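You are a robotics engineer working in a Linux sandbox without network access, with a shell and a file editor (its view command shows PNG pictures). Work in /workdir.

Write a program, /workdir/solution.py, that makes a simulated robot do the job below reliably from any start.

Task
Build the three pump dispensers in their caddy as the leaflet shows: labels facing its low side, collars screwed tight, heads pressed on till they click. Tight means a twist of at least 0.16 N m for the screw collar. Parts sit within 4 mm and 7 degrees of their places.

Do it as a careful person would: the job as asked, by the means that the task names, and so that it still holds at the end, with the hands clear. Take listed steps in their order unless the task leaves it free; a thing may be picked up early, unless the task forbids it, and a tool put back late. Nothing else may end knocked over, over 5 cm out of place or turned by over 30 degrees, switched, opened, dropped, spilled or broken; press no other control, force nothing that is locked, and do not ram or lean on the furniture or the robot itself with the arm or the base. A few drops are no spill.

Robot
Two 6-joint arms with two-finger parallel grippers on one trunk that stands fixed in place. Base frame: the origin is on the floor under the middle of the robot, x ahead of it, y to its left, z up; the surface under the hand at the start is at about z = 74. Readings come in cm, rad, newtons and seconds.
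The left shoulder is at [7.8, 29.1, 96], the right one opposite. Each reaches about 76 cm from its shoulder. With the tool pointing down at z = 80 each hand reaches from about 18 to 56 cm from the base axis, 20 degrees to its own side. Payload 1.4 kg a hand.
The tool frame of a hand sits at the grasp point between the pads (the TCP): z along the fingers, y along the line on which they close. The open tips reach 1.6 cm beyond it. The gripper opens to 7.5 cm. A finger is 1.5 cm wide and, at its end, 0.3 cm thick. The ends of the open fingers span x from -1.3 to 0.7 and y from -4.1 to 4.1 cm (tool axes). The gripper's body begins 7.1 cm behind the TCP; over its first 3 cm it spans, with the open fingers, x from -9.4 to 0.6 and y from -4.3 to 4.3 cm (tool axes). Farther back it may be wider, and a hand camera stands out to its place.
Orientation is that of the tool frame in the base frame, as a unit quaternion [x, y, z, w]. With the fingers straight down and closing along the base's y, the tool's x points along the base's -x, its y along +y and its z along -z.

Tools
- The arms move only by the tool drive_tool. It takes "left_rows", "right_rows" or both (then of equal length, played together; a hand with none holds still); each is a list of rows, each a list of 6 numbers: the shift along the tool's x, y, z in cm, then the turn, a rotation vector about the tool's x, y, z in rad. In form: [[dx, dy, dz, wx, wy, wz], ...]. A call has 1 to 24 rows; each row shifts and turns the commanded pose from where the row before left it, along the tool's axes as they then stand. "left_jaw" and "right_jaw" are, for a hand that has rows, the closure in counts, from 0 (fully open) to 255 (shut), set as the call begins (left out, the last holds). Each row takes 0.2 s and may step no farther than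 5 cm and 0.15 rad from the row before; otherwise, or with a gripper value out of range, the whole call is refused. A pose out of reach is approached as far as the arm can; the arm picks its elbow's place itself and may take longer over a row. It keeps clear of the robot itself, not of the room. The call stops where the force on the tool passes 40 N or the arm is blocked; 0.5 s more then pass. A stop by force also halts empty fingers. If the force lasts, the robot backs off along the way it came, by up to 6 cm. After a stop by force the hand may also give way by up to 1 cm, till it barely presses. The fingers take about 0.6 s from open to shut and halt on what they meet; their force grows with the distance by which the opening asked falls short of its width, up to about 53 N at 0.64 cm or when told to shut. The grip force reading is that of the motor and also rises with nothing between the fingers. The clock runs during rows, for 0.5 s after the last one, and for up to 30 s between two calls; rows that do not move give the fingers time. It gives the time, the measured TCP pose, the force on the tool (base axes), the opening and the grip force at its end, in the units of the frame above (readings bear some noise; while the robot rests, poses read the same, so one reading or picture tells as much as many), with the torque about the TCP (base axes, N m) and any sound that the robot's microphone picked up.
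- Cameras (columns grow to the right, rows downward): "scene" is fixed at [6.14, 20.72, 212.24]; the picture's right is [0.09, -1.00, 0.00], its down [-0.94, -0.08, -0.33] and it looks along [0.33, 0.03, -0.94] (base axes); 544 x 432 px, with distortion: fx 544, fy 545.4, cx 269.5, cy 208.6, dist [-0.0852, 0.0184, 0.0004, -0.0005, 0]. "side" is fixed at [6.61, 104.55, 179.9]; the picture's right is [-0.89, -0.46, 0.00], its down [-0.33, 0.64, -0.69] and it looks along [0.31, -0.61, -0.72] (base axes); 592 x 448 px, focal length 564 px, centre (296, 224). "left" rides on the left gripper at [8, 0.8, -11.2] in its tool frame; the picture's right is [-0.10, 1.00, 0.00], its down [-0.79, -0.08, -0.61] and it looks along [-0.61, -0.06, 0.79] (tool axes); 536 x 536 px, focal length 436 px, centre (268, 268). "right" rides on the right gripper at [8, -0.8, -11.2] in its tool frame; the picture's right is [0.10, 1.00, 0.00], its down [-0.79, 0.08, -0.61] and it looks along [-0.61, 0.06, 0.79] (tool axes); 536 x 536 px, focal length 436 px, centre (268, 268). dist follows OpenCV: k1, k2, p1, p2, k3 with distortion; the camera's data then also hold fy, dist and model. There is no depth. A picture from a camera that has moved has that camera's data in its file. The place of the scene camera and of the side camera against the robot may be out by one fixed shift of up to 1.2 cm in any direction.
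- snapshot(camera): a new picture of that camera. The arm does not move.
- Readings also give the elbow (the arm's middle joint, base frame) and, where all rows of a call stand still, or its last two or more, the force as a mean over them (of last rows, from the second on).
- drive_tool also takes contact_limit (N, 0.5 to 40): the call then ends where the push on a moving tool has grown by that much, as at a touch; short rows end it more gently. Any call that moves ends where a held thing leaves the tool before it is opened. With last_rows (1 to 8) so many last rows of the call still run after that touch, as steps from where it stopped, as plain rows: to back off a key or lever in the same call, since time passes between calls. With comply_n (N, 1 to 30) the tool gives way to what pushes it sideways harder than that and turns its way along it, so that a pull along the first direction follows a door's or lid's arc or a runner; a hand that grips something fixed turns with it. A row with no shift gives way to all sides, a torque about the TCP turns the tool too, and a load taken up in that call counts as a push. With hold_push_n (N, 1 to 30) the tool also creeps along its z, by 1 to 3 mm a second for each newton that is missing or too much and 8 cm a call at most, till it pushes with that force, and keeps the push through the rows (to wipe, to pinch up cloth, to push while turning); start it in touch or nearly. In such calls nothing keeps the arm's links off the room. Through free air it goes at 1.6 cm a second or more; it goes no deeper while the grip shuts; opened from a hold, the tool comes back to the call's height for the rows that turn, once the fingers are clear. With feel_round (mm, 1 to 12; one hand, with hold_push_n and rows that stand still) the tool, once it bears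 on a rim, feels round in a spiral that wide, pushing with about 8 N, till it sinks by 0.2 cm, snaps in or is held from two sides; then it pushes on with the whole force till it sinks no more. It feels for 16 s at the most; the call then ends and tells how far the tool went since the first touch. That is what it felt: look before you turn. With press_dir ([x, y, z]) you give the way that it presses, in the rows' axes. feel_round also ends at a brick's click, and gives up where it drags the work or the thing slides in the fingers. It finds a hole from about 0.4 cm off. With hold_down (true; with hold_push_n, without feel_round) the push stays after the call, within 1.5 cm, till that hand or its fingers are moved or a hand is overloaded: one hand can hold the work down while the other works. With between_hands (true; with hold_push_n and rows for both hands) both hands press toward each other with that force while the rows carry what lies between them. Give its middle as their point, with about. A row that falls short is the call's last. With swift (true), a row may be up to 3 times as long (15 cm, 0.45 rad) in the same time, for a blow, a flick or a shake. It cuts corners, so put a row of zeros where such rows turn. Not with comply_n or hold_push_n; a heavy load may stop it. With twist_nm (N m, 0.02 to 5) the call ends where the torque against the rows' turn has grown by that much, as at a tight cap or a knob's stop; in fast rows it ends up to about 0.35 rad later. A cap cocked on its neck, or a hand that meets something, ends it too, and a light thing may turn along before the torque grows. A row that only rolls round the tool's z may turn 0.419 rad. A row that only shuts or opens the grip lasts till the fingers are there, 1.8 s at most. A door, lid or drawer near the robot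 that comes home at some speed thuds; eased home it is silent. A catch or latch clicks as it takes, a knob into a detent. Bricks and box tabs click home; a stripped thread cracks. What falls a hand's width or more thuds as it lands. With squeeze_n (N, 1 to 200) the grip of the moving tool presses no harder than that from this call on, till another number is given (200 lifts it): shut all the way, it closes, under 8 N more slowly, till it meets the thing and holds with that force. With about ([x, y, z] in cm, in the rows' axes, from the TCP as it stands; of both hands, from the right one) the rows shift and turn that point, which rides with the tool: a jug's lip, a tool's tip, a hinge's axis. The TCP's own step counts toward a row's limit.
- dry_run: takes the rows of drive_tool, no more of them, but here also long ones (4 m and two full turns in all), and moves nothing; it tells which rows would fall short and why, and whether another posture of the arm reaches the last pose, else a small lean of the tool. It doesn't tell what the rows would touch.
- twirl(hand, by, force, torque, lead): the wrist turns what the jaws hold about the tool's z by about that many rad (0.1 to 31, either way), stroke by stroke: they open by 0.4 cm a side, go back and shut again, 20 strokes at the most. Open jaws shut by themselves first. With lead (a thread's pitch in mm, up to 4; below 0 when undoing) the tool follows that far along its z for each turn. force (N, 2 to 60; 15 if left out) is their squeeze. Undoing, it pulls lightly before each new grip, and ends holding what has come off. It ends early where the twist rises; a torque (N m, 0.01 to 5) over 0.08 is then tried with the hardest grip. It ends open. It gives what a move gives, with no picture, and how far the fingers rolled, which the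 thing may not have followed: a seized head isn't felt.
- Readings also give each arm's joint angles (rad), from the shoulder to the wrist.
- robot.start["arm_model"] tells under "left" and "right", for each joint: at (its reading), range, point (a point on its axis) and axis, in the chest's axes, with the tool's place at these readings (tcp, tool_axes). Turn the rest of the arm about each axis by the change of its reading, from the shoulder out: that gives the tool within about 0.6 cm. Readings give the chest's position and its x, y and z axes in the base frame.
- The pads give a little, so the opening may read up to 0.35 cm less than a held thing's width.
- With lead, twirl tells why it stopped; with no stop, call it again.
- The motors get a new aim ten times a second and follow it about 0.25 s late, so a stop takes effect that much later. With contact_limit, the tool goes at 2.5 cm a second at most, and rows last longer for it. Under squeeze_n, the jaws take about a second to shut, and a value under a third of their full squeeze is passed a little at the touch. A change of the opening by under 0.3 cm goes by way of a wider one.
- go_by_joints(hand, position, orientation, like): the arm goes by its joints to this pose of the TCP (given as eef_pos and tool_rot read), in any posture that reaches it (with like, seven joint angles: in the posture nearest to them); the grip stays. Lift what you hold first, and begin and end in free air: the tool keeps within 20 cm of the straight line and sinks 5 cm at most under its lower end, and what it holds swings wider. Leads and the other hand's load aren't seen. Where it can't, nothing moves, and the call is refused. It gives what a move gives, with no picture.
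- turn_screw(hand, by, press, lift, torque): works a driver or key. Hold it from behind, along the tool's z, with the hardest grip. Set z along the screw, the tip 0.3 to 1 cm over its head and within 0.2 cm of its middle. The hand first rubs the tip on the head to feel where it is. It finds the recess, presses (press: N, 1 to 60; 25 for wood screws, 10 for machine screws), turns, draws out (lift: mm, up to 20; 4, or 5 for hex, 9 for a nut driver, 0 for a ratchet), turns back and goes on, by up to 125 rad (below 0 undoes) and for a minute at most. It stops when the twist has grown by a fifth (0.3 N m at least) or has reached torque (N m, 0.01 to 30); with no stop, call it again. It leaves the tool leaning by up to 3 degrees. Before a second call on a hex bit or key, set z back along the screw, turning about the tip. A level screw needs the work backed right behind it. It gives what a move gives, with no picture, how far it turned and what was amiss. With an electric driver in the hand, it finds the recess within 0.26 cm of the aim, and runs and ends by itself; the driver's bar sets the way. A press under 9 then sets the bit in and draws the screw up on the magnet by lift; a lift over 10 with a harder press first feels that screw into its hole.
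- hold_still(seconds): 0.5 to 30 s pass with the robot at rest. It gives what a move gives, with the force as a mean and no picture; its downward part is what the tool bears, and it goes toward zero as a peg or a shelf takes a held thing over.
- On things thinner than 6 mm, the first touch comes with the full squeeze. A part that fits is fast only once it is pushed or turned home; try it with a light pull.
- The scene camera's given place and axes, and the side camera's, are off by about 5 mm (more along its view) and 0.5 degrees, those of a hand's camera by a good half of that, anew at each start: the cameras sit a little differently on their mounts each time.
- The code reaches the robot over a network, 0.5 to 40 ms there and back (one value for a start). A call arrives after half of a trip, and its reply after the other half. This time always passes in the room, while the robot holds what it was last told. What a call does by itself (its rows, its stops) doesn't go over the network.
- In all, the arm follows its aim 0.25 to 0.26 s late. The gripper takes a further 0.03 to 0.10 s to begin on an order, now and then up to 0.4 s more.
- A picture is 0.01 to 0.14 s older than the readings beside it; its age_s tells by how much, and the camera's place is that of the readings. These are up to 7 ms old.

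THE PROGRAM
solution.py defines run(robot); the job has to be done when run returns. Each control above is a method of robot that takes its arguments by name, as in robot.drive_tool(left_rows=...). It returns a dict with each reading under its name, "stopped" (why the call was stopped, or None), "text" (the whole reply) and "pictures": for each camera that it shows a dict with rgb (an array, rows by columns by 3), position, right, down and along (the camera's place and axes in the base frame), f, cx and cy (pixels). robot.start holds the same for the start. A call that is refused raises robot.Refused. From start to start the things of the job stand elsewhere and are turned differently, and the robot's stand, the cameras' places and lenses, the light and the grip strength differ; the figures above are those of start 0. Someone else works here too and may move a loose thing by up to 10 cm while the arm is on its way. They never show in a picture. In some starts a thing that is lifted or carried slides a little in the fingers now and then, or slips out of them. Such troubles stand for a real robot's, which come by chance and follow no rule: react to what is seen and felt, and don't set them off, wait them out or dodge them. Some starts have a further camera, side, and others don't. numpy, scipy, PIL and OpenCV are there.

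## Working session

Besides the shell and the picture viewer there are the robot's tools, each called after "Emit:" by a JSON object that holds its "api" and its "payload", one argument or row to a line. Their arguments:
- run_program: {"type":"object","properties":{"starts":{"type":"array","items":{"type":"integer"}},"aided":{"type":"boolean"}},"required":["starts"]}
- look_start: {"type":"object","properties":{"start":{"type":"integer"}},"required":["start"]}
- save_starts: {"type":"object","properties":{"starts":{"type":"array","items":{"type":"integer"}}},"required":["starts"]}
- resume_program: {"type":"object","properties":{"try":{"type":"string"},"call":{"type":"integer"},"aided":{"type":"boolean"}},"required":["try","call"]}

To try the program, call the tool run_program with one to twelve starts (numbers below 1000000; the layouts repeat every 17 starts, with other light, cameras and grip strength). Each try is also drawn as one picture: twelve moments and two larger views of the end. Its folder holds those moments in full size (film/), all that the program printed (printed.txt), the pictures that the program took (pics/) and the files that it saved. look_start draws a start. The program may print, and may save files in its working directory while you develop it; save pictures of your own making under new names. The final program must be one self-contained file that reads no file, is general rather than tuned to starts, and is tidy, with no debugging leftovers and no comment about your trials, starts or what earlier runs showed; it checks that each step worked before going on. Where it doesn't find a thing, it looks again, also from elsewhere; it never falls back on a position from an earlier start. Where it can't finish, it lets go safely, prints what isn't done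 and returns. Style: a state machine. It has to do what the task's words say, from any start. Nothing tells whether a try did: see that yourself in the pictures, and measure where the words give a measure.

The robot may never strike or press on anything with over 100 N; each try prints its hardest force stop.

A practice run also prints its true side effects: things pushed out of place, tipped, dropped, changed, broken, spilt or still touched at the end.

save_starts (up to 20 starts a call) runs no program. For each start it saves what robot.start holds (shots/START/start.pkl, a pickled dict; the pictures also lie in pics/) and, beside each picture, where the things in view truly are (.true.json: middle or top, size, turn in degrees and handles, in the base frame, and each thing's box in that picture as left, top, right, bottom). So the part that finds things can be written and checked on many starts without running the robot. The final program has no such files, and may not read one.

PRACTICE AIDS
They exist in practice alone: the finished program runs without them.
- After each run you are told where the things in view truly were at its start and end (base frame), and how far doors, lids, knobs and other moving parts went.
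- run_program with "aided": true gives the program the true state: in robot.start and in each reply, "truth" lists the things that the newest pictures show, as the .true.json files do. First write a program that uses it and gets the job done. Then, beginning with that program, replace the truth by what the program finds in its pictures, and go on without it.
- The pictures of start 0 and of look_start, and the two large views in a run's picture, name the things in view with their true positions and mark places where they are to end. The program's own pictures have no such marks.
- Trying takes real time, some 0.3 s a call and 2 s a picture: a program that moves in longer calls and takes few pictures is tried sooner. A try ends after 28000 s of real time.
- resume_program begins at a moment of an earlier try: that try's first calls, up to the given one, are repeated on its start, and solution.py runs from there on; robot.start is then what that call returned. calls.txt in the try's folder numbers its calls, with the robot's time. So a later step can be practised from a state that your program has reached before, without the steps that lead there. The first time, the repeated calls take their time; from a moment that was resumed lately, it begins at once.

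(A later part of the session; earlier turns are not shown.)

```bash
cd /workdir && cat src/p8*.py | head -520
```

```text
# -------------------------------------------------------------------------------------- task

LET_GO, SEATED = spread(.15, .15, .02, .04), spread(.05, .03, .004, .02)
PITCH, THREAD, FREE_RUN = .3, .6, 11.7
SNUG, TIGHT = .09, .27
PATIENCE = 16


class Job:
    """One part of the leaflet's list and the pocket that it belongs to."""

    def __init__(self, kind, pocket):
        self.kind, self.pocket, self.spec = kind, pocket, PARTS[kind]
        self.part, self.done, self.attempts, self.misfits = None, False, 0, 0
        self.puzzling, self.turned, self.idle_twists, self.snug_at = False, 0., [], None

    def __str__(self):
        bottle = COLOURS[self.pocket] + ' bottle'
        return bottle if self.kind in COLOURS else '%s of the %s' % (self.kind, bottle)


class Builder:
    """The state machine. Each state is a method that gives the next one."""

    def __init__(self, robot):
        self.world = world = World(robot)
        self.arms = [Arm(world, side) for side in SIDES]
        for arm, other in zip(self.arms, self.arms[::-1]):
            arm.other = other
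            arm.read(robot.start)
        self.caddy = world.one('caddy')
        self.jobs = [Job(kind or colour, pocket) for kind in (None, 'seal', 'pump', 'collar', 'head')
                     for pocket, colour in enumerate(COLOURS)]
        self.job = self.plan = self.strokes = self.heading = self.way_out = self.unsearched = None
        self.state, self.setbacks = self.begin, 0

    def step(self):
        try:
            self.state = self.state()
        except (Setback, self.world.robot.Refused, ValueError, ArithmeticError) as setback:
            print('%s: %s' % (self.job or 'start', setback))
            self.setbacks += 1
            if self.setbacks == 4 * PATIENCE:
                for job in self.jobs:
                    job.attempts = 2 * PATIENCE
            self.state = self.slipped if isinstance(setback, Slip) else self.recover
            if self.setbacks >= 5 * PATIENCE:
                self.state = None

    # ---- looking

    def rest(self, arm):
        if norm(arm.tool.q - REST) > .2:
            arm.travel(REST)

    def overview(self):
        """Looks through the fixed cameras."""
        for name in self.world.cameras:
            if name not in SIDES:
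                self.world.look(name, seek=not all(thing.located for thing in self.world.things))

    def view(self, points, distance, thing=None):
        """Looks at some points with the hand that sees them best. Gives the study, if any."""
        (_, q), arm = min(((best_view(arm, points, distance, thing), arm) for arm in self.arms),
                          key=lambda offer: offer[0][0])
        if q is None:
            return None
        if thing:
            thing.viewpoints.append(arm.view_from(q).p)
        if Room(arm).clearance(q[None], arm.balls())[0] < FAR - .1:
            self.rest(arm.other)
        try:
            arm.travel(q)
        except Setback:
            self.rest(arm.other)
            arm.travel(q)
        return self.world.look(arm.side, seek=not all(t.located for t in self.world.things))

    def examine(self, thing):
        """Looks at a thing from new sides until it is clear how it stands, or that it's gone."""
        misses = 0
        for _ in range(5):
            points = apply(thing.T, thing.shape.points[::1 + len(thing.shape.points) // 40])
            study = self.view(points, 24 + thing.shape.radius, thing)
            if study and thing in study.clear and not thing.ambiguous:
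                return
            misses += bool(study and thing in study.missing)
            if misses == 2:
                self.world.lose(thing)
            if not thing.located:
                break
        raise Setback('got no clear view of the %s' % thing.kind)

    def has_moved(self, arm, thing):
        """Looks with a hand's camera. Tells if a thing isn't where it was."""
        before = thing.T
        study = self.world.look(arm.side)
        distance, angle = gap(before, thing.T)
        return thing in study.missing or not thing.located or distance > 2 or angle > .4

    def loose_parts(self):
        return [t for t in self.world.all(self.job.kind) if t.located and not t.fitted]

    def begin(self):
        pictures = self.world.robot.start['pictures']
        for name in sorted(pictures):
            self.world.look(name, pictures[name], seek=name not in SIDES)
        return self.survey

    def survey(self):
        for arm in self.arms:
            self.rest(arm)
        self.overview()
        for thing in (self.caddy, self.world.one('rack'), *map(self.world.one, COLOURS)):
            if thing.located and (thing.ambiguous or thing.kind == 'rack'):
                self.examine(thing)
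        return self.choose

    def search(self):
        """Goes over the table with the hands' cameras, from where the thing was last known."""
        world = self.world
        if self.caddy.located and self.loose_parts():
            self.unsearched = None
            return self.choose
        if self.unsearched is None:
            lost = [t for t in world.all(self.job.kind) if not t.located and t.p.any()]
            hint = lost[0].p if lost else (40, 10, TABLE)
            spots = table_spots(world, 5., 16)
            self.unsearched = spots[np.argsort(norm((spots - hint)[:, :2], axis=1))]
            world.tumbled.update([self.job.kind] * bool(self.job.attempts > 1))
        spots = self.unsearched
        if not len(spots):
            self.unsearched, self.job.attempts = None, self.job.attempts + PATIENCE // 3
            raise Setback('found nothing to go on with')
        self.unsearched = spots[1:]
        study = self.view(spots[norm(spots - spots[0], axis=1) < 9] + UP, 30)
        if study:
            seen = ~study.scenery(study.bodies).hides(spots + UP, None)
            seen &= study.view.inside(study.view.project(spots), 30) & (study.view.depth(spots) < 60)
            self.unsearched = spots[~seen & (norm(spots - spots[0], axis=1) > 6)]
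        return self.search

    # ---- planning

    def pending(self):
        """The first job that is still to do, unless an earlier one of its bottle has failed."""
        failed = {job.pocket for job in self.jobs if not job.done and job.attempts >= PATIENCE}
        return next((job for job in self.jobs if not job.done and job.pocket not in failed), None)

    def goal(self, kind):
        """Where a part of this kind belongs in the pocket of the job."""
        pocket, spec = self.job.pocket, PARTS[kind]
        if kind in COLOURS:
            return Place(self.caddy, shift((POCKETS[pocket], 0, CADDY_FLOOR)), spec.entry)
        bottle = self.world.one(COLOURS[pocket])
        yaw = yaw_of(self.caddy.T) - yaw_of(bottle.T)
        return Place(bottle, standing(spec.seat * UP, yaw), spec.entry)

    def misplacement(self, part):
        """A part's pose in the frame of its place, in the nearest turn that looks alike."""
        error = inverse(self.goal(part.kind).T) @ part.T
        period = {'head': 2 * math.pi}.get(part.kind, math.pi if part.kind in COLOURS else 1e-6)
        return error @ standing((0, 0, 0), wrap(yaw_of(error), period) - yaw_of(error))

    def sits(self, part):
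        error = self.misplacement(part)
        return (not part.doubted and not isinstance(part.parent, Tool) and norm(error[:2, 3]) < .33
                and abs(error[2, 3]) < .35 and lean_of(error) < .1 and abs(yaw_of(error)) < .085)

    def choose(self):
        held = next((arm.load for arm in self.arms if arm.load), None)
        if held and held.fitted and self.job.attempts < PATIENCE + 3:
            self.job.attempts += 1
            return self.align
        self.job = job = self.pending()
        if held and not (job and job.kind == held.kind):
            return self.put_aside
        if not job:
            return self.finish
        job.attempts += 1
        if job.part:
            return self.take_collar
        if not held:
            self.overview()
        parts = [held] if held else self.loose_parts()
        if not self.caddy.located or not parts:
            return self.search
        unclear = [t for t in (self.caddy, *parts) if t is not held and (t.ambiguous or t.doubted)]
        if unclear:
            self.examine(unclear[0])
            return self.choose
        for part in parts:
            if job.kind != 'head' and self.sits(part):
                return self.accept(part)
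        self.plan = self.best_plan(parts)
        if not self.plan.arm:
            raise Setback('no hand can take it')
        return self.align if held else self.approach

    def best_plan(self, parts):
        """Fits a part directly if that is easy enough, else by way of the table, else drags it."""
        arms, goal = self.arms, self.goal(self.job.kind)
        places = {arm: place_costs(arm, parts[0], goal) for arm in arms}
        picks = {part: {arm: pick_costs(arm, part) for arm in arms} for part in parts}
        plan = cheapest(best_carry(arm, part, picks[part][arm], goal, places[arm])
                        for arm in arms for part in parts)
        if isinstance(parts[0].parent, Tool) and self.job.misfits % 6 == 5:
            plan = plan._replace(cost=plan.cost + 30)
        if plan.cost > 7:
            plan = cheapest([plan, *(plan_relay(arms, part, picks[part], goal, places) for part in parts)])
        if not plan.arm:
            plan = cheapest(plan_drag(arm, part) for arm in arms for part in parts if not part.parent)
        return plan

    def put_aside(self):
        arm = next(arm for arm in self.arms if arm.load)
        part, picks = arm.load, pick_costs(arm, arm.load)
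        self.plan = cheapest(best_carry(arm, part, picks, place, place_costs(arm, part, place))
                             for place in relay_places(self.world, part, Place(None, part.T, 0.)))
        if not self.plan.arm:
            raise Setback('found no place to put the %s down' % part.kind)
        return self.align

    # ---- fetching

    def reach(self, arm, part, grip, opening):
        """Brings a hand near a grip. Tells if the part is still there."""
        self.rest(arm.other)
        arm.jaws(opening)
        arm.travel(arm.tool.joints_for(withdrawn(part.T @ grip)))
        part.loosen(spread(.05, 0, 0, .01))
        return not self.has_moved(arm, part)

    def close_in(self, arm, part, grip):
        """Lines the open hand up with a grip by sight, and moves onto it."""
        near = grip @ shift((0, 0, -1.5))
        self.way_out = arm, withdrawn(part.T @ grip)
        arm.glide(part.T @ near)
        arm.settle(part.T @ near, PAD, spread(.3, .5, .03, .05), 2)
        if self.has_moved(arm, part):
            raise Setback('the %s is no longer where it was' % part.kind)
        arm.glide(part.T @ grip, .7)
        arm.settle(part.T @ grip, PAD, spread(.15, .14, .025, .05), 5)

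    def pinch(self, arm, part):
        spec = PARTS[part.kind]
        arm.jaws(0, spec.squeeze)
        if not .6 * spec.width < arm.tool.opening < spec.width + .6:
            part.doubted = True
            raise Setback('the fingers did not close on the %s' % part.kind)

    def approach(self):
        _, arm, part, grip, place = self.plan
        dragging = place.entry == 0
        if not self.reach(arm, part, grip, 0 if dragging else PARTS[part.kind].width + WIDE):
            return self.choose
        return self.drag if dragging else self.grasp

    def grasp(self):
        _, arm, part, grip, _ = self.plan
        tool, lift = arm.tool, lift_of(part)
        if part.kind == 'seal' and part.parent:
            grip = raised(grip, .3)
        part.failures += 1
        self.close_in(arm, part, grip)
        self.pinch(arm, part)
        self.world.take(part, tool, grip)
        part.failures -= 1
        self.way_out = arm, raised(tool.T, lift)
        arm.glide(self.way_out[1], 1.)
        self.way_out = None
        self.world.look(arm.side)
        return self.align

    def drag(self):
        _, arm, part, grip, place = self.plan
        tool, move = arm.tool, place.T[:3, 3] - part.p
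        self.way_out = arm, withdrawn(part.T @ grip)
        for height, slack in ((2, .4), (1, .2)):
            arm.glide(raised(part.T @ grip, height))
            arm.settle(raised(part.T @ grip, height), PAD, spread(slack, .4, .06, .1), 3)
            if self.has_moved(arm, part):
                raise Setback('the %s is no longer where it was' % part.kind)
        start = part.T @ grip
        pull = tool.joints_for(shift(np.linspace(0, 1, 18)[:, None] * move) @ start)
        arm.work([*arm.line(start, .4), *(pull + arm.strain(apply(start, PAD), 2.5))])
        part.put(None, shift((apply(tool.T, PAD) - apply(start, PAD)) * (1, 1, 0)) @ part.T, ON_TABLE)
        self.world.tumbled.add(part.kind)
        self.leave(arm)
        self.world.look(arm.side)
        return self.choose

    def leave(self, arm):
        self.way_out = arm, withdrawn(arm.tool.T)
        arm.glide(self.way_out[1])
        self.way_out = None

    # ---- fitting

    @property
    def spec(self):
        return PARTS[self.plan.part.kind]

    @property
    def foot(self):
        """The lowest point of the part's axis, in the frame of the hand that holds it."""
        return apply(self.plan.part.local(), self.plan.part.shape.bottom * UP)

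    def carried_to(self, height):
        """The tool's pose that puts the part in the hand at a height over its place."""
        return raised(self.plan.place.T, height) @ inverse(self.plan.part.local())

    def offset(self):
        """How far the foot of the part is beside its place, and how far above it."""
        part, place = self.plan.part, self.plan.place
        error = apply(part.T, part.shape.bottom * UP) - apply(place.T, part.shape.bottom * UP)
        return norm(error[:2]), error[2]

    def guess(self, play):
        """A shift to another side after each misfit, in case the sight is out by about the play."""
        angle = 2.4 * self.job.misfits
        return shift(play * (self.job.misfits > 1) * np.array([math.cos(angle), math.sin(angle), 0]))

    def line_up(self, goal, leeway, tries):
        """Brings the foot of the part to a goal, and the part upright."""
        slack = spread(.08, .15, .02, .025 if self.plan.part.shape.period else .3)
        self.plan.arm.settle(goal, self.foot, leeway * slack, tries)

    def lower(self, height, push=0., sweep=0.):
        """Lowers the part to a height over its place, and pushes if it is held up.

        Then it turns the part by sweep, as far as there is room, and back again.
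        """
        _, arm, part, _, place = self.plan
        goal, strain, axis = self.carried_to(height), arm.strain(part.p, push), place.T[:3, 3]
        path = list(arm.line(goal, .4))
        path += [path[-1] + share * strain for share in (.3, .6, 1) if push]
        if sweep:
            poses = standing(axis, sweep * np.array([1, 2, 3, 2, 1]) / 3) @ shift(-axis) @ goal
            free = np.isfinite(awkwardness(Room(arm, [part], False), [poses], arm.tool.opening))
            path += [*(arm.tool.joints_for(poses[free]) + strain), path[-1]]
        arm.work(path)

    def misfit(self, reason):
        self.job.misfits += 1
        self.job.puzzling = True
        return Setback(reason)

    def place_has_moved(self):
        _, arm, _, _, place = self.plan
        self.caddy.loosen(spread(.08, 0, 0, .004))
        if place.anchor is not self.caddy:
            place.anchor.loosen(spread(.05, 0, 0, .02))
        self.caddy.doubted = self.has_moved(arm, place.anchor)
        return self.caddy.doubted

    def align(self):
        """Carries the part over its place. It looks at that first if it can't from above it."""
        _, arm, _, _, place = self.plan
        self.rest(arm.other)
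        hover = arm.tool.joints_for(self.carried_to(place.entry + HOVER))
        if not place.anchor:
            arm.travel(hover)
            self.world.look(arm.side, seek=True)
            return self.set_down
        if place.anchor is not self.caddy:
            shoulder = apply(place.anchor.T, ring(9.5, 2.5)[::5])
            view = arm.view_from(hover)
            if not view.inside(view.project(shoulder)).all():
                _, posture = best_view(arm, shoulder, 18, near=hover)
                arm.travel(hover if posture is None else posture)
                if self.place_has_moved():
                    return self.choose
        arm.travel(arm.tool.joints_for(self.carried_to(place.entry + HOVER)))
        if self.place_has_moved():
            return self.choose
        self.way_out = arm, self.carried_to(place.entry + HOVER)
        arm.glide(self.carried_to(place.entry + .8), .8)
        self.world.look(arm.side)
        return self.inspect if self.job.puzzling else self.thread

    def inspect(self):
        """After a misfit, the free hand's camera shows the part and its place from another side."""
        _, arm, part, _, _ = self.plan
        self.job.puzzling = False
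        part.viewpoints = [self.world.cameras[arm.side].p]
        _, posture = best_view(arm.other, apply(part.T, ring(part.shape.bottom, 1.2)[::5]), 22, part)
        if posture is not None:
            arm.other.travel(posture)
            part.unsettle(1, 1)
            self.world.look(arm.other.side)
            self.rest(arm.other)
        return self.thread

    def thread(self):
        """Leads the part down the stretch where it has play."""
        arm, (*_, entry, snug) = self.plan.arm, self.spec
        if entry > snug:
            self.line_up(self.guess(.3) @ self.carried_to(entry + .5), 1.5, 4)
            for height in sorted({max(entry - 3, snug + .8), snug + .8}, reverse=True):
                self.lower(height)
                self.world.look(arm.side)
                beside, above = self.offset()
                if beside > .9 or above > min(height + 2, entry - .7):
                    raise self.misfit('it missed its way in')
        return self.centre

    def centre(self):
        """Lines the part up closely, just over where its play ends."""
        snug = self.spec.snug
        self.line_up(self.guess(.1) @ self.carried_to(snug + .3), 1.5, 3)
        self.world.look(self.plan.arm.side)
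        self.line_up(self.guess(.1) @ self.carried_to(snug), 1, 3 if snug else 5)
        return self.work_in if snug else self.release

    def work_in(self):
        """Sinks the part into its place. Turning it to and fro eases it past a rim."""
        head = self.plan.part.kind == 'head'
        self.plan.arm.sounds = ''
        for push, sweep in ((0, 0), (1, .3), (1.5, -.3), (3, .3), (4, -.3)):
            self.lower(0, push, sweep)
            if self.offset()[1] < (.95 if head else .38):
                return self.press if head else self.release
        raise self.misfit('it caught on the rim')

    def press(self):
        """Pushes a head onto its stem, harder and harder, until it clicks."""
        arm = self.plan.arm
        for push in range(8, 33, 4):
            self.lower(np.clip(self.offset()[1], 0, .8), push)
            if 'snap' in arm.sounds or 'click' in arm.sounds:
                return self.release
        raise self.misfit('it did not click')

    def set_down(self):
        self.way_out = self.plan.arm, self.plan.arm.tool.T
        self.lower(0, 2)
        if self.offset()[1] < -.7:
            raise Setback('the table is not where it should be')
        return self.release

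    def release(self):
        _, arm, part, _, place = self.plan
        arm.relax()
        if place.anchor:
            part.attach(place.anchor, LET_GO)
            part.anchor[2, 3] = place.local[2, 3]
            self.world.let_go = part
        else:
            part.put(None, shift((part.p - place.T[:3, 3]) * (1, 1, 0)) @ place.T,
                     ON_TABLE * .3 if place.T[2, 2] > .99 else FALLEN)
            self.world.tumbled.update([part.kind] * bool(place.T[2, 2] < .99))
        part.doubted, part.viewpoints = True, []
        self.way_out = arm, withdrawn(arm.tool.T)
        arm.jaws(arm.tool.opening + NARROW)
        self.leave(arm)
        self.world.look(arm.side)
        return self.verify if place.anchor else self.choose

    def verify(self):
        """Checks by sight that the part sits in its place. A head that has clicked stays on."""
        part = self.plan.part
        if part.doubted:
            self.examine(part)
        if not self.sits(part) and part.kind != 'head':
            raise self.misfit('the %s does not sit in its place' % part.kind)
        return self.accept(part)

    def accept(self, part):
        job, place = self.job, self.goal(part.kind)
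        beside = self.misplacement(part)[:3, 3] * (1, 1, 0) * (part.kind in COLOURS)
        yaw = yaw_of(inverse(place.T) @ part.T)
        part.put(place.anchor, place.local @ standing(beside, yaw), SEATED)
        part.fitted, job.part, job.done = True, job.part or part, part.kind != 'collar'
        self.world.let_go, job.misfits = None, 0
        return self.choose

    # ---- screwing

    def round_collar(self, heading):
        return standing(self.job.part.p) @ grips('collar', heading, self.strokes.tilt + 0 * heading)

    def hand_heading(self):
        T = self.strokes.arm.tool.T
        return self.heading + wrap(math.atan2(-T[0, 1], T[1, 1]) - self.heading)

    def take_collar(self):
        collar = self.job.part
        self.strokes = strokes = min((plan_strokes(arm, collar) for arm in self.arms),
                                     key=lambda plan: plan.cost)
        if math.isinf(strokes.cost):
            raise Setback('no hand can turn it')
        grip = inverse(collar.T) @ self.round_collar(strokes.first)
        if not self.reach(strokes.arm, collar, grip, self.job.spec.width + NARROW):
            self.examine(collar)
            return self.choose
        self.close_in(strokes.arm, collar, grip)
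        self.pinch(strokes.arm, collar)
        self.heading = strokes.first
        return self.screw

    def swing_back(self):
        """Lets go of the collar and takes it again at the start of the stroke."""
        collar, (_, arm, _, first, _) = self.job.part, self.strokes
        arm.relax()
        arm.jaws(self.job.spec.width + NARROW)
        headings = np.linspace(self.heading, first, 2 + int((first - self.heading) / .13))
        arm.follow(arm.tool.joints_for(self.round_collar(headings[1:])))
        collar.parent.loosen(spread(.05, 0, 0, .06))
        self.caddy.loosen(spread(.1, 0, 0, .01))
        self.world.look(arm.side)
        arm.settle(self.round_collar(first), PAD, spread(.17, .17, .035, .2), 4)
        self.pinch(arm, collar)
        self.heading = first
        return self.screw

    def screw(self):
        """Turns the collar briskly while it runs free, and then by small steps until it's tight.
```

```bash
cd /workdir && sed -n 520,610p src/p8*.py; cat src/p6*.py
```

```text
        """Turns the collar briskly while it runs free, and then by small steps until it's tight.

        Toward the end the hand presses down, so that the caddy doesn't turn along.
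        """
        job, (_, arm, _, first, last) = self.job, self.strokes
        collar, room = job.part, self.heading - last
        brisk = job.turned < FREE_RUN - .15 and job.snug_at is None
        if room < .03 or not brisk and job.turned < FREE_RUN + .1 and room < min(1.4, first - last - .3):
            return self.swing_back
        step = min(room, FREE_RUN - job.turned if brisk else .14 if job.snug_at is None else .05)
        headings = np.linspace(self.heading, self.heading - step, 2 + int(step / .14))[1:]
        path = arm.tool.joints_for(self.round_collar(headings)) + arm.strain(collar.p, 3 if brisk else 13)
        before = self.hand_heading()
        stopped = arm.work(path, **({'twist_nm': .25} if brisk else {}))
        self.heading -= step
        job.turned += before - self.hand_heading()
        if stopped:
            self.heading = self.hand_heading()
        collar.anchor[2, 3] = job.spec.seat - min(PITCH * job.turned / (2 * math.pi), THREAD)
        self.way_out = arm, withdrawn(arm.tool.T)
        twist = arm.reply[arm.side + '_moment'][2]
        rise = twist - np.median(job.idle_twists[-3:] or [.05])
        if rise < SNUG or brisk and not stopped:
            job.idle_twists += [twist] * (job.snug_at is None)
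        elif job.snug_at is None:
            job.snug_at = job.turned
        if rise > TIGHT and not brisk:
            return self.square
        if job.turned > (2 * FREE_RUN if job.snug_at is None else job.snug_at + 1):
            job.snug_at, job.turned = None, FREE_RUN
            raise Setback('it turns without getting tight')
        return self.screw

    def square(self):
        """The bottle went along as far as its pocket lets it: it is put back by its collar."""
        arm, bottle = self.strokes.arm, self.job.part.parent
        arm.relax()
        self.caddy.loosen(spread(.3, 0, 0, .03))
        bottle.loosen(spread(.15, 0, .01, .1))
        self.world.look(arm.side)
        place = self.goal(bottle.kind)
        turned = yaw_of(inverse(place.T) @ bottle.T) - yaw_of(self.misplacement(bottle))
        self.plan = Plan(0, arm, bottle, None, place._replace(local=place.local @ standing((0, 0, 0), turned)))
        bottle.attach(arm.tool, IN_HAND)
        self.way_out = arm, self.carried_to(place.entry + HOVER)
        return self.centre

    # ---- setbacks and the end

    def slipped(self):
        """A part that slips out right over its place has most likely dropped into it."""
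        _, _, part, _, place = self.plan
        if place and place.anchor and self.offset()[0] < 1:
            part.put(place.anchor, place.local, LET_GO)
            part.doubted, self.world.let_go = True, part
        return self.recover

    def recover(self):
        """Takes a hand out of a tight spot. It lets go of anything that it isn't carrying."""
        if self.way_out:
            (arm, way_out), self.way_out = self.way_out, None
            arm.relax()
            if not arm.load:
                arm.jaws(max(arm.tool.opening, self.job.spec.width + NARROW))
            arm.glide(way_out, 1.)
        return self.choose

    def finish(self):
        for arm in self.arms:
            self.rest(arm)
        return None

    def report(self):
        undone = [str(job) for job in self.jobs if not job.done]
        print('Not done: %s.' % ', '.join(undone) if undone else 'All three dispensers are built.')


def run(robot):
    builder = Builder(robot)
    while builder.state:
        builder.step()
    builder.report()


# ------------------------------------------------------------------------------------ motion

# How far each joint may come to rest from its aim, and how they do so together in a straight arm.
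SCATTER = np.array([1.5, 2.5, 5, 4, 1.5, 3]) * 1e-3
STRETCHED = np.array([0, -.02, .04, -.02, 0, 0])
LEVERS = np.array([55., 55, 50, 27, 22, 14])
SUBSETS = np.array(list(itertools.product((0., 1.), repeat=6)))
FAR = 6.
FINGER_BALLS = np.array([
    (.1, .15, 1.2, .35), (0, .3, .3, .5), (-1, .3, .3, .5), (0, .4, -.8, .55), (-1.3, .4, -.8, .6),
    (-2.3, .4, -1.2, .6), (-.2, .7, -2.3, .8), (-1.7, .7, -2.3, .8), (-3.2, .6, -2.6, .8),
    (-.5, 1.1, -4, 1.1), (-2.5, 1.1, -4, 1.1), (-4.6, 1, -4.3, 1.1), (-.8, 1.4, -6, 1.4),
    (-3.2, 1.4, -6, 1.4), (-5.6, 1.4, -6, 1.4), (-8, 1.4, -6.3, 1.4)])
PALM_BALLS = np.array([(x, y, -8.3, 1.9) for x in (-8, -4.4, -.8) for y in (-3, 0, 3)]
                      + [(-4.4, 0, -12, 3.2), (2, 0, -12.3, 1.8), (5.3, 0, -12.3, 1.8),
                         (9, 0, -12, 2.7)])


def shape_balls(shape, T):
    """Rows of centre and radius of balls that roughly fill a shape at T."""
    balls = []
    for piece in shape.pieces:
        long = piece.half.argmax()
        radius = max(.5, 1.15 * np.delete(piece.half, long).max())
        span = max(0., piece.half[long] - .7 * radius)
        for along in np.linspace(-span, span, 1 + min(5, math.ceil(2 * span / radius))):
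            balls.append((*apply(T, piece.middle + along * EYE[long]), radius))
    return np.array(balls)


def hand_balls(opening, loads=()):
    """Balls of the hand and of loads (shape, pose), in the tool's frame."""
    finger = FINGER_BALLS + (0, opening / 2, 0, 0)
    return np.vstack([finger, finger * (1, -1, 1, 1), PALM_BALLS,
                      *(shape_balls(shape, T) for shape, T in loads)])


def within_limits(q, margin=.04):
    return np.all((q > LOWEST + margin) & (q < HIGHEST - margin), -1)


def ball_gaps(centres, radii, others, other_radii):
    """Least gap between two sets of balls, for each posture."""
    squares = ((centres ** 2).sum(-1)[..., :, None] + (others ** 2).sum(-1)[..., None, :]
               - 2 * centres @ np.swapaxes(others, -1, -2))
    return (np.sqrt(abs(squares)) - radii[:, None] - other_radii).min((-1, -2))


class Room:
    """What one arm has to keep clear of."""

    def __init__(self, arm, ignore=(), other_arm=True):
        self.tool, world = arm.tool, arm.world
        self.blocks = [(piece, inverse(T), apply(T, piece.middle), 1.5 * (thing is world.trunk))
                       for thing in [*world.things, world.trunk]
                       if thing.located and thing.root() is not self.tool and thing not in ignore
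                       for T in [thing.T] for piece in thing.shape.blocks]
        self.other = None
        if other_arm:
            hand = hand_balls(arm.other.tool.opening)
            centres, radii = arm.other.tool.balls
            self.other = (np.vstack([centres, apply(arm.other.tool.T, hand[:, :3])]),
                          np.r_[radii, hand[:, 3]])

    def clearance(self, q, hand, table=True):
        """Least gap, up to FAR, for postures (n, 6) and the hand's balls. Below 0: they touch."""
        gaps = np.full(len(q), -FAR)
        valid = within_limits(q, -.02)
        if not valid.any():
            return gaps
        T = self.tool.pose_at(q[valid])
        arm, arm_radii = self.tool.arm_balls(q[valid])
        outer = hand[:, :3] @ np.swapaxes(T[:, :3, :3], 1, 2) + T[:, None, :3, 3]
        centres, radii = np.hstack([arm[:, 2:], outer]), np.r_[arm_radii[2:], hand[:, 3]]
        points, sizes = centres.reshape(-1, 3), np.tile(radii, len(T))
        free = np.minimum(points[:, 2] - TABLE - sizes if table else sizes + FAR, FAR)
        squares = (points ** 2).sum(1)
        for piece, back, middle, bonus in self.blocks:
            near = np.flatnonzero(squares - 2 * points @ middle + middle @ middle
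                                  < (piece.radius + FAR + 4) ** 2)
            if len(near):
                free[near] = np.minimum(free[near], piece.distance(apply(back, points[near]))
                                        - sizes[near] + bonus)
        free = free.reshape(len(T), -1).min(1)
        if self.other:
            free = np.minimum(free, ball_gaps(centres, radii, *self.other) - 1)
        own = ball_gaps(outer, hand[:, 3], arm[:, :11], arm_radii[:11])
        gaps[valid] = np.where(own < 0, np.minimum(own, free), free)
        return gaps


class Route:
    """Searches for a way between two postures by straight legs in the joints' space."""

    def __init__(self, arm, goal, margin, steady):
        self.tool, self.random, self.margin, self.steady = arm.tool, arm.random, margin, steady
        self.room, self.hand = Room(arm), arm.balls()
        self.ends = np.array([arm.tool.q, goal])
        self.poses = self.tool.pose_at(self.ends)
        self.gaps = self.room.clearance(self.ends, self.hand)

    def allows(self, q):
        """The margin holds everywhere but near the two ends, where the gap may only grow."""
        T = self.tool.pose_at(q)
        away = norm(T[:, None, :3, 3] - self.poses[:, :3, 3], axis=2)
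        needed = np.minimum((self.gaps - .2 + .2 * away).min(1), self.margin)
        allowed = self.room.clearance(q, self.hand) >= needed
        if self.steady:
            up = self.poses[:, 2, :3]
            allowed &= (T[:, 2, :3] @ up.T).max(1) > min(.95, up[0] @ up[1])
        return allowed

    def joins(self, a, b):
        shares = np.linspace(0, 1, 3 + int(norm((b - a) * LEVERS) / 1.3))[1:-1, None]
        return self.allows(a + shares * (b - a)).all()

    def stops(self, count):
        """Free postures on the way, the shortest detours first."""
        random, (start, goal) = self.random, self.ends
        shares = np.clip(random.uniform(-.3, 1.3, (count, 1)), 0, 1)
        sizes = random.uniform(.1, 1, (count, 1))
        middles = start + shares * (goal - start)
        T = self.tool.pose_at(middles)
        T[:, :3, 3] += sizes * (random.normal(0, 10, (count, 3)) + 18 * UP)
        q = np.vstack([self.tool.joints_for(T), middles + sizes * random.normal(0, .5, (count, 6))])
        q = q[within_limits(q)]
        q = q[self.allows(q)]
        return q[np.argsort(norm((q[:, None] - self.ends) * LEVERS, axis=2).sum(1))]

    def find(self):
        start, goal = self.ends
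        if self.joins(start, goal):
            return [goal]
        outward, inward = [], []
        stops = self.stops(400)
        for q in [*stops[:90:3], *stops[90::8]]:
            first, last = self.joins(start, q), self.joins(q, goal)
            if first and last:
                return [q, goal]
            outward += [q] * bool(first)
            inward += [q] * bool(last)
        pairs = list(itertools.product(outward, inward))
        for k in self.random.permutation(len(pairs))[:120]:
            if self.joins(*pairs[k]):
                return [*pairs[k], goal]
        raise Setback('found no free way for the %s arm' % self.tool.side)


class Arm:
    """Drives one hand. It keeps the commanded posture and learns how far the joints trail it."""

    def __init__(self, world, side):
        self.world, self.side, self.tool = world, side, world.tools[side]
        self.random = np.random.default_rng(0)
        self.other = self.reply = None
        self.sounds = ''
        self.aim, self.adrift = read_joints(world.robot.start, side), False
        self.trail = np.c_[np.zeros(6), FRICTION]
        self.trail_doubt = np.tile(np.diag([.004, .003]) ** 2, (6, 1, 1))

    @property
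    def load(self):
        return next((t for t in self.world.things if t.located and t.parent is self.tool), None)

    @property
    def force(self):
        return np.array(self.reply[self.side + '_force'])

    def balls(self):
        loads = [(self.load.shape, self.load.local())] if self.load else []
        return hand_balls(self.tool.opening, loads)

    def view_from(self, q):
        picture, camera = self.world.robot.start['pictures'][self.side], self.world.cameras[self.side]
        return View(picture, self.tool.pose_at(q) @ camera.local())

    def read(self, reply):
        self.reply, q = reply, read_joints(reply, self.side)
        self.tool.update(q, self.aim - q, reply[self.side + '_opening'])

    def command(self, aims, **options):
        """Plays commanded postures, one to a row. Gives the reason if the robot stopped."""
        steps = []
        for aim in aims:
            before = steps[-1] if steps else self.aim
            distance, angle = gap(*forward(self.tool.sign, np.array([before, aim])))
            count = 1 + int(max(distance / 4.5, angle / .135))
            steps += [before + (aim - before) * (k + 1) / count for k in range(count)]
        for first in range(0, len(steps), 24):
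            part = np.clip([self.aim, *steps[first:first + 24]], LOWEST + .003, HIGHEST - .003)
            T = forward(self.tool.sign, np.vstack([self.aim, part[1:]]))
            moves = inverse(T[:-1]) @ T[1:]
            rows = np.c_[moves[:, :3, 3], rotvec(moves[:, :3, :3])]
            reply = self.world.robot.drive_tool(**{self.side + '_rows': rows.tolist()}, **options)
            self.aim = read_joints(reply, self.side) if reply['stopped'] else part[-1]
            self.read(reply)
            self.other.read(reply)
            self.sounds += str(reply.get('heard') or '')
            self.adrift |= bool(reply['stopped'])
            load = self.load
            if load and self.tool.opening < .6:
                self.world.lose(load)
                raise Slip('the %s slipped out of the %s hand' % (load.kind, self.side))
            if reply['stopped']:
                return reply['stopped']
        return None

    def lead(self, path):
        """Commands for a path, each joint ahead by as much as it trails, and the ways they go."""
        last, aims, ways = self.tool.q, [self.aim], np.zeros(6)
        for q in path:
            moving = abs(q - last) > 6e-4
            ways, last = np.where(moving, np.sign(q - last), ways), np.where(moving, q, last)
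            aims.append(np.where(moving, q + self.trail[:, 0] + ways * self.trail[:, 1], aims[-1]))
        return aims[1:] + aims[-1:], ways

    def follow(self, path):
        """Goes along postures through free air."""
        start = self.tool.q
        for _ in range(3):
            aims, ways = self.lead(path)
            stopped = self.command(aims)
            if not stopped:
                return self.learn(ways, norm(self.tool.q - start))
            if norm(self.force) > 8:
                break
            path = path[norm((np.array(path) - self.tool.q) * LEVERS, axis=1).argmin():]
        raise Setback('the %s arm was stopped: %s' % (self.side, stopped))

    def work(self, path, **options):
        """Goes along postures in touch with something."""
        return self.command(self.lead(path)[0], **options)

    def learn(self, ways, travel):
        """Kalman filter for each joint's sag and friction, from how far it trailed in free air."""
        lag = self.aim - self.tool.q
        self.trail_doubt += np.diag([.001 + .003 * min(travel, 1), .0003]) ** 2
        for j in np.flatnonzero(ways):
            row, doubt = np.array([1, ways[j]]), self.trail_doubt[j]
            gain = doubt @ row / (row @ doubt @ row + SCATTER[j] ** 2)
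            self.trail[j] += gain * np.clip(lag[j] - row @ self.trail[j], -.012, .012)
            doubt -= np.outer(gain, row @ doubt)
        if (abs(lag) > 2 * FRICTION + .04).any() and norm(self.force) > 12:
            self.relax()
            raise Setback('the %s arm is held back' % self.side)

    def relax(self):
        """Takes the load off the joints."""
        self.command([self.tool.q + self.trail[:, 0]])

    def jaws(self, opening, squeeze=200):
        counts = np.interp(opening, (0, .99, 2.19, 4., 5.7, 7.5), (255, 220, 180, 120, 60, 0))
        self.command([self.aim] * 2, **{self.side + '_jaw': int(counts)}, squeeze_n=squeeze)

    def regain(self):
        """After a stop the commanded pose isn't known: this sets it anew. Needs free air."""
        aim = np.clip(self.tool.q + self.trail[:, 0], LOWEST + .01, HIGHEST - .01)
        T = forward(self.tool.sign, aim)
        reply = self.world.robot.go_by_joints(
            hand=self.side, position=T[:3, 3].tolist(),
            orientation=Rotation.from_matrix(T[:3, :3]).as_quat().tolist(),
            like=np.insert(aim, 2, 0).tolist())
        self.aim, self.adrift = aim, False
        self.read(reply)

    def travel(self, goal, margin=2.):
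        """Goes round all obstacles to a posture."""
        if self.adrift:
            self.regain()
        stops = Route(self, goal, margin + 2 * self.tool.doubt(), bool(self.load)).find()
        path = []
        for a, b in zip([self.tool.q, *stops], stops):
            count = 1 + int(norm((b - a) * LEVERS) / (3.5 if self.load else 5.))
            shares = np.linspace(0, 1, count + 1)[1:]
            path += [a + share * (b - a) for share in (shares + np.sin(shares * math.pi / 2) ** 2) / 2]
        self.follow(path)

    def line(self, goal, step):
        """Postures along the straight way to a pose."""
        start = self.tool.T
        distance, angle = gap(start, goal)
        shares = np.linspace(0, 1, 2 + int(max(distance, 25 * angle) / step))[1:]
        path = self.tool.joints_for(np.array([blend(start, goal, share) for share in shares]))
        if not within_limits(path, .003).all():
            raise Setback('a pose is out of reach of the %s arm' % self.side)
        return path

    def glide(self, goal, step=1.5):
        self.follow(self.line(goal, step))

    def step_toward(self, goal, point, slack):
        """The move of some joints that should leave the least error, and the error as it is now.

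        point is in the tool's frame. slack holds the errors that count as 1: its shifts and turns.
        """
        T = self.tool.T
        error = np.r_[apply(goal, point) - apply(T, point), rotvec(goal[:3, :3] @ T[:3, :3].T)]
        error, J = error / slack, self.tool.twists(apply(T, point)) / slack[:, None]
        A = J * SUBSETS[:, None]
        moves = np.linalg.solve(np.swapaxes(A, 1, 2) @ A + 20 * np.eye(6), (error @ A)[..., None])
        left = ((error - (A @ moves)[..., 0]) ** 2).sum(1) + ((A * SCATTER) ** 2).sum((1, 2))
        left += ((A @ STRETCHED * ramp(self.tool.q[2], 1., .5)) ** 2).sum(1)
        return moves[1 + left[1:].argmin(), :, 0], norm(error)

    def settle(self, goal, point, slack, tries=7):
        """Creeps up on a pose. Gives the error that is left, as a multiple of the slack."""
        for attempt in range(tries + 1):
            move, error = self.step_toward(goal, point, slack)
            if error < 1 + .08 * attempt or attempt == tries:
                return error
            self.follow([self.tool.q + share * move for share in (.6, 1)])

    def strain(self, point, push):
        """By how much the joints give way when that point pushes down."""
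        return -push * self.tool.twists(point)[2] / 100 / STIFFNESS
```

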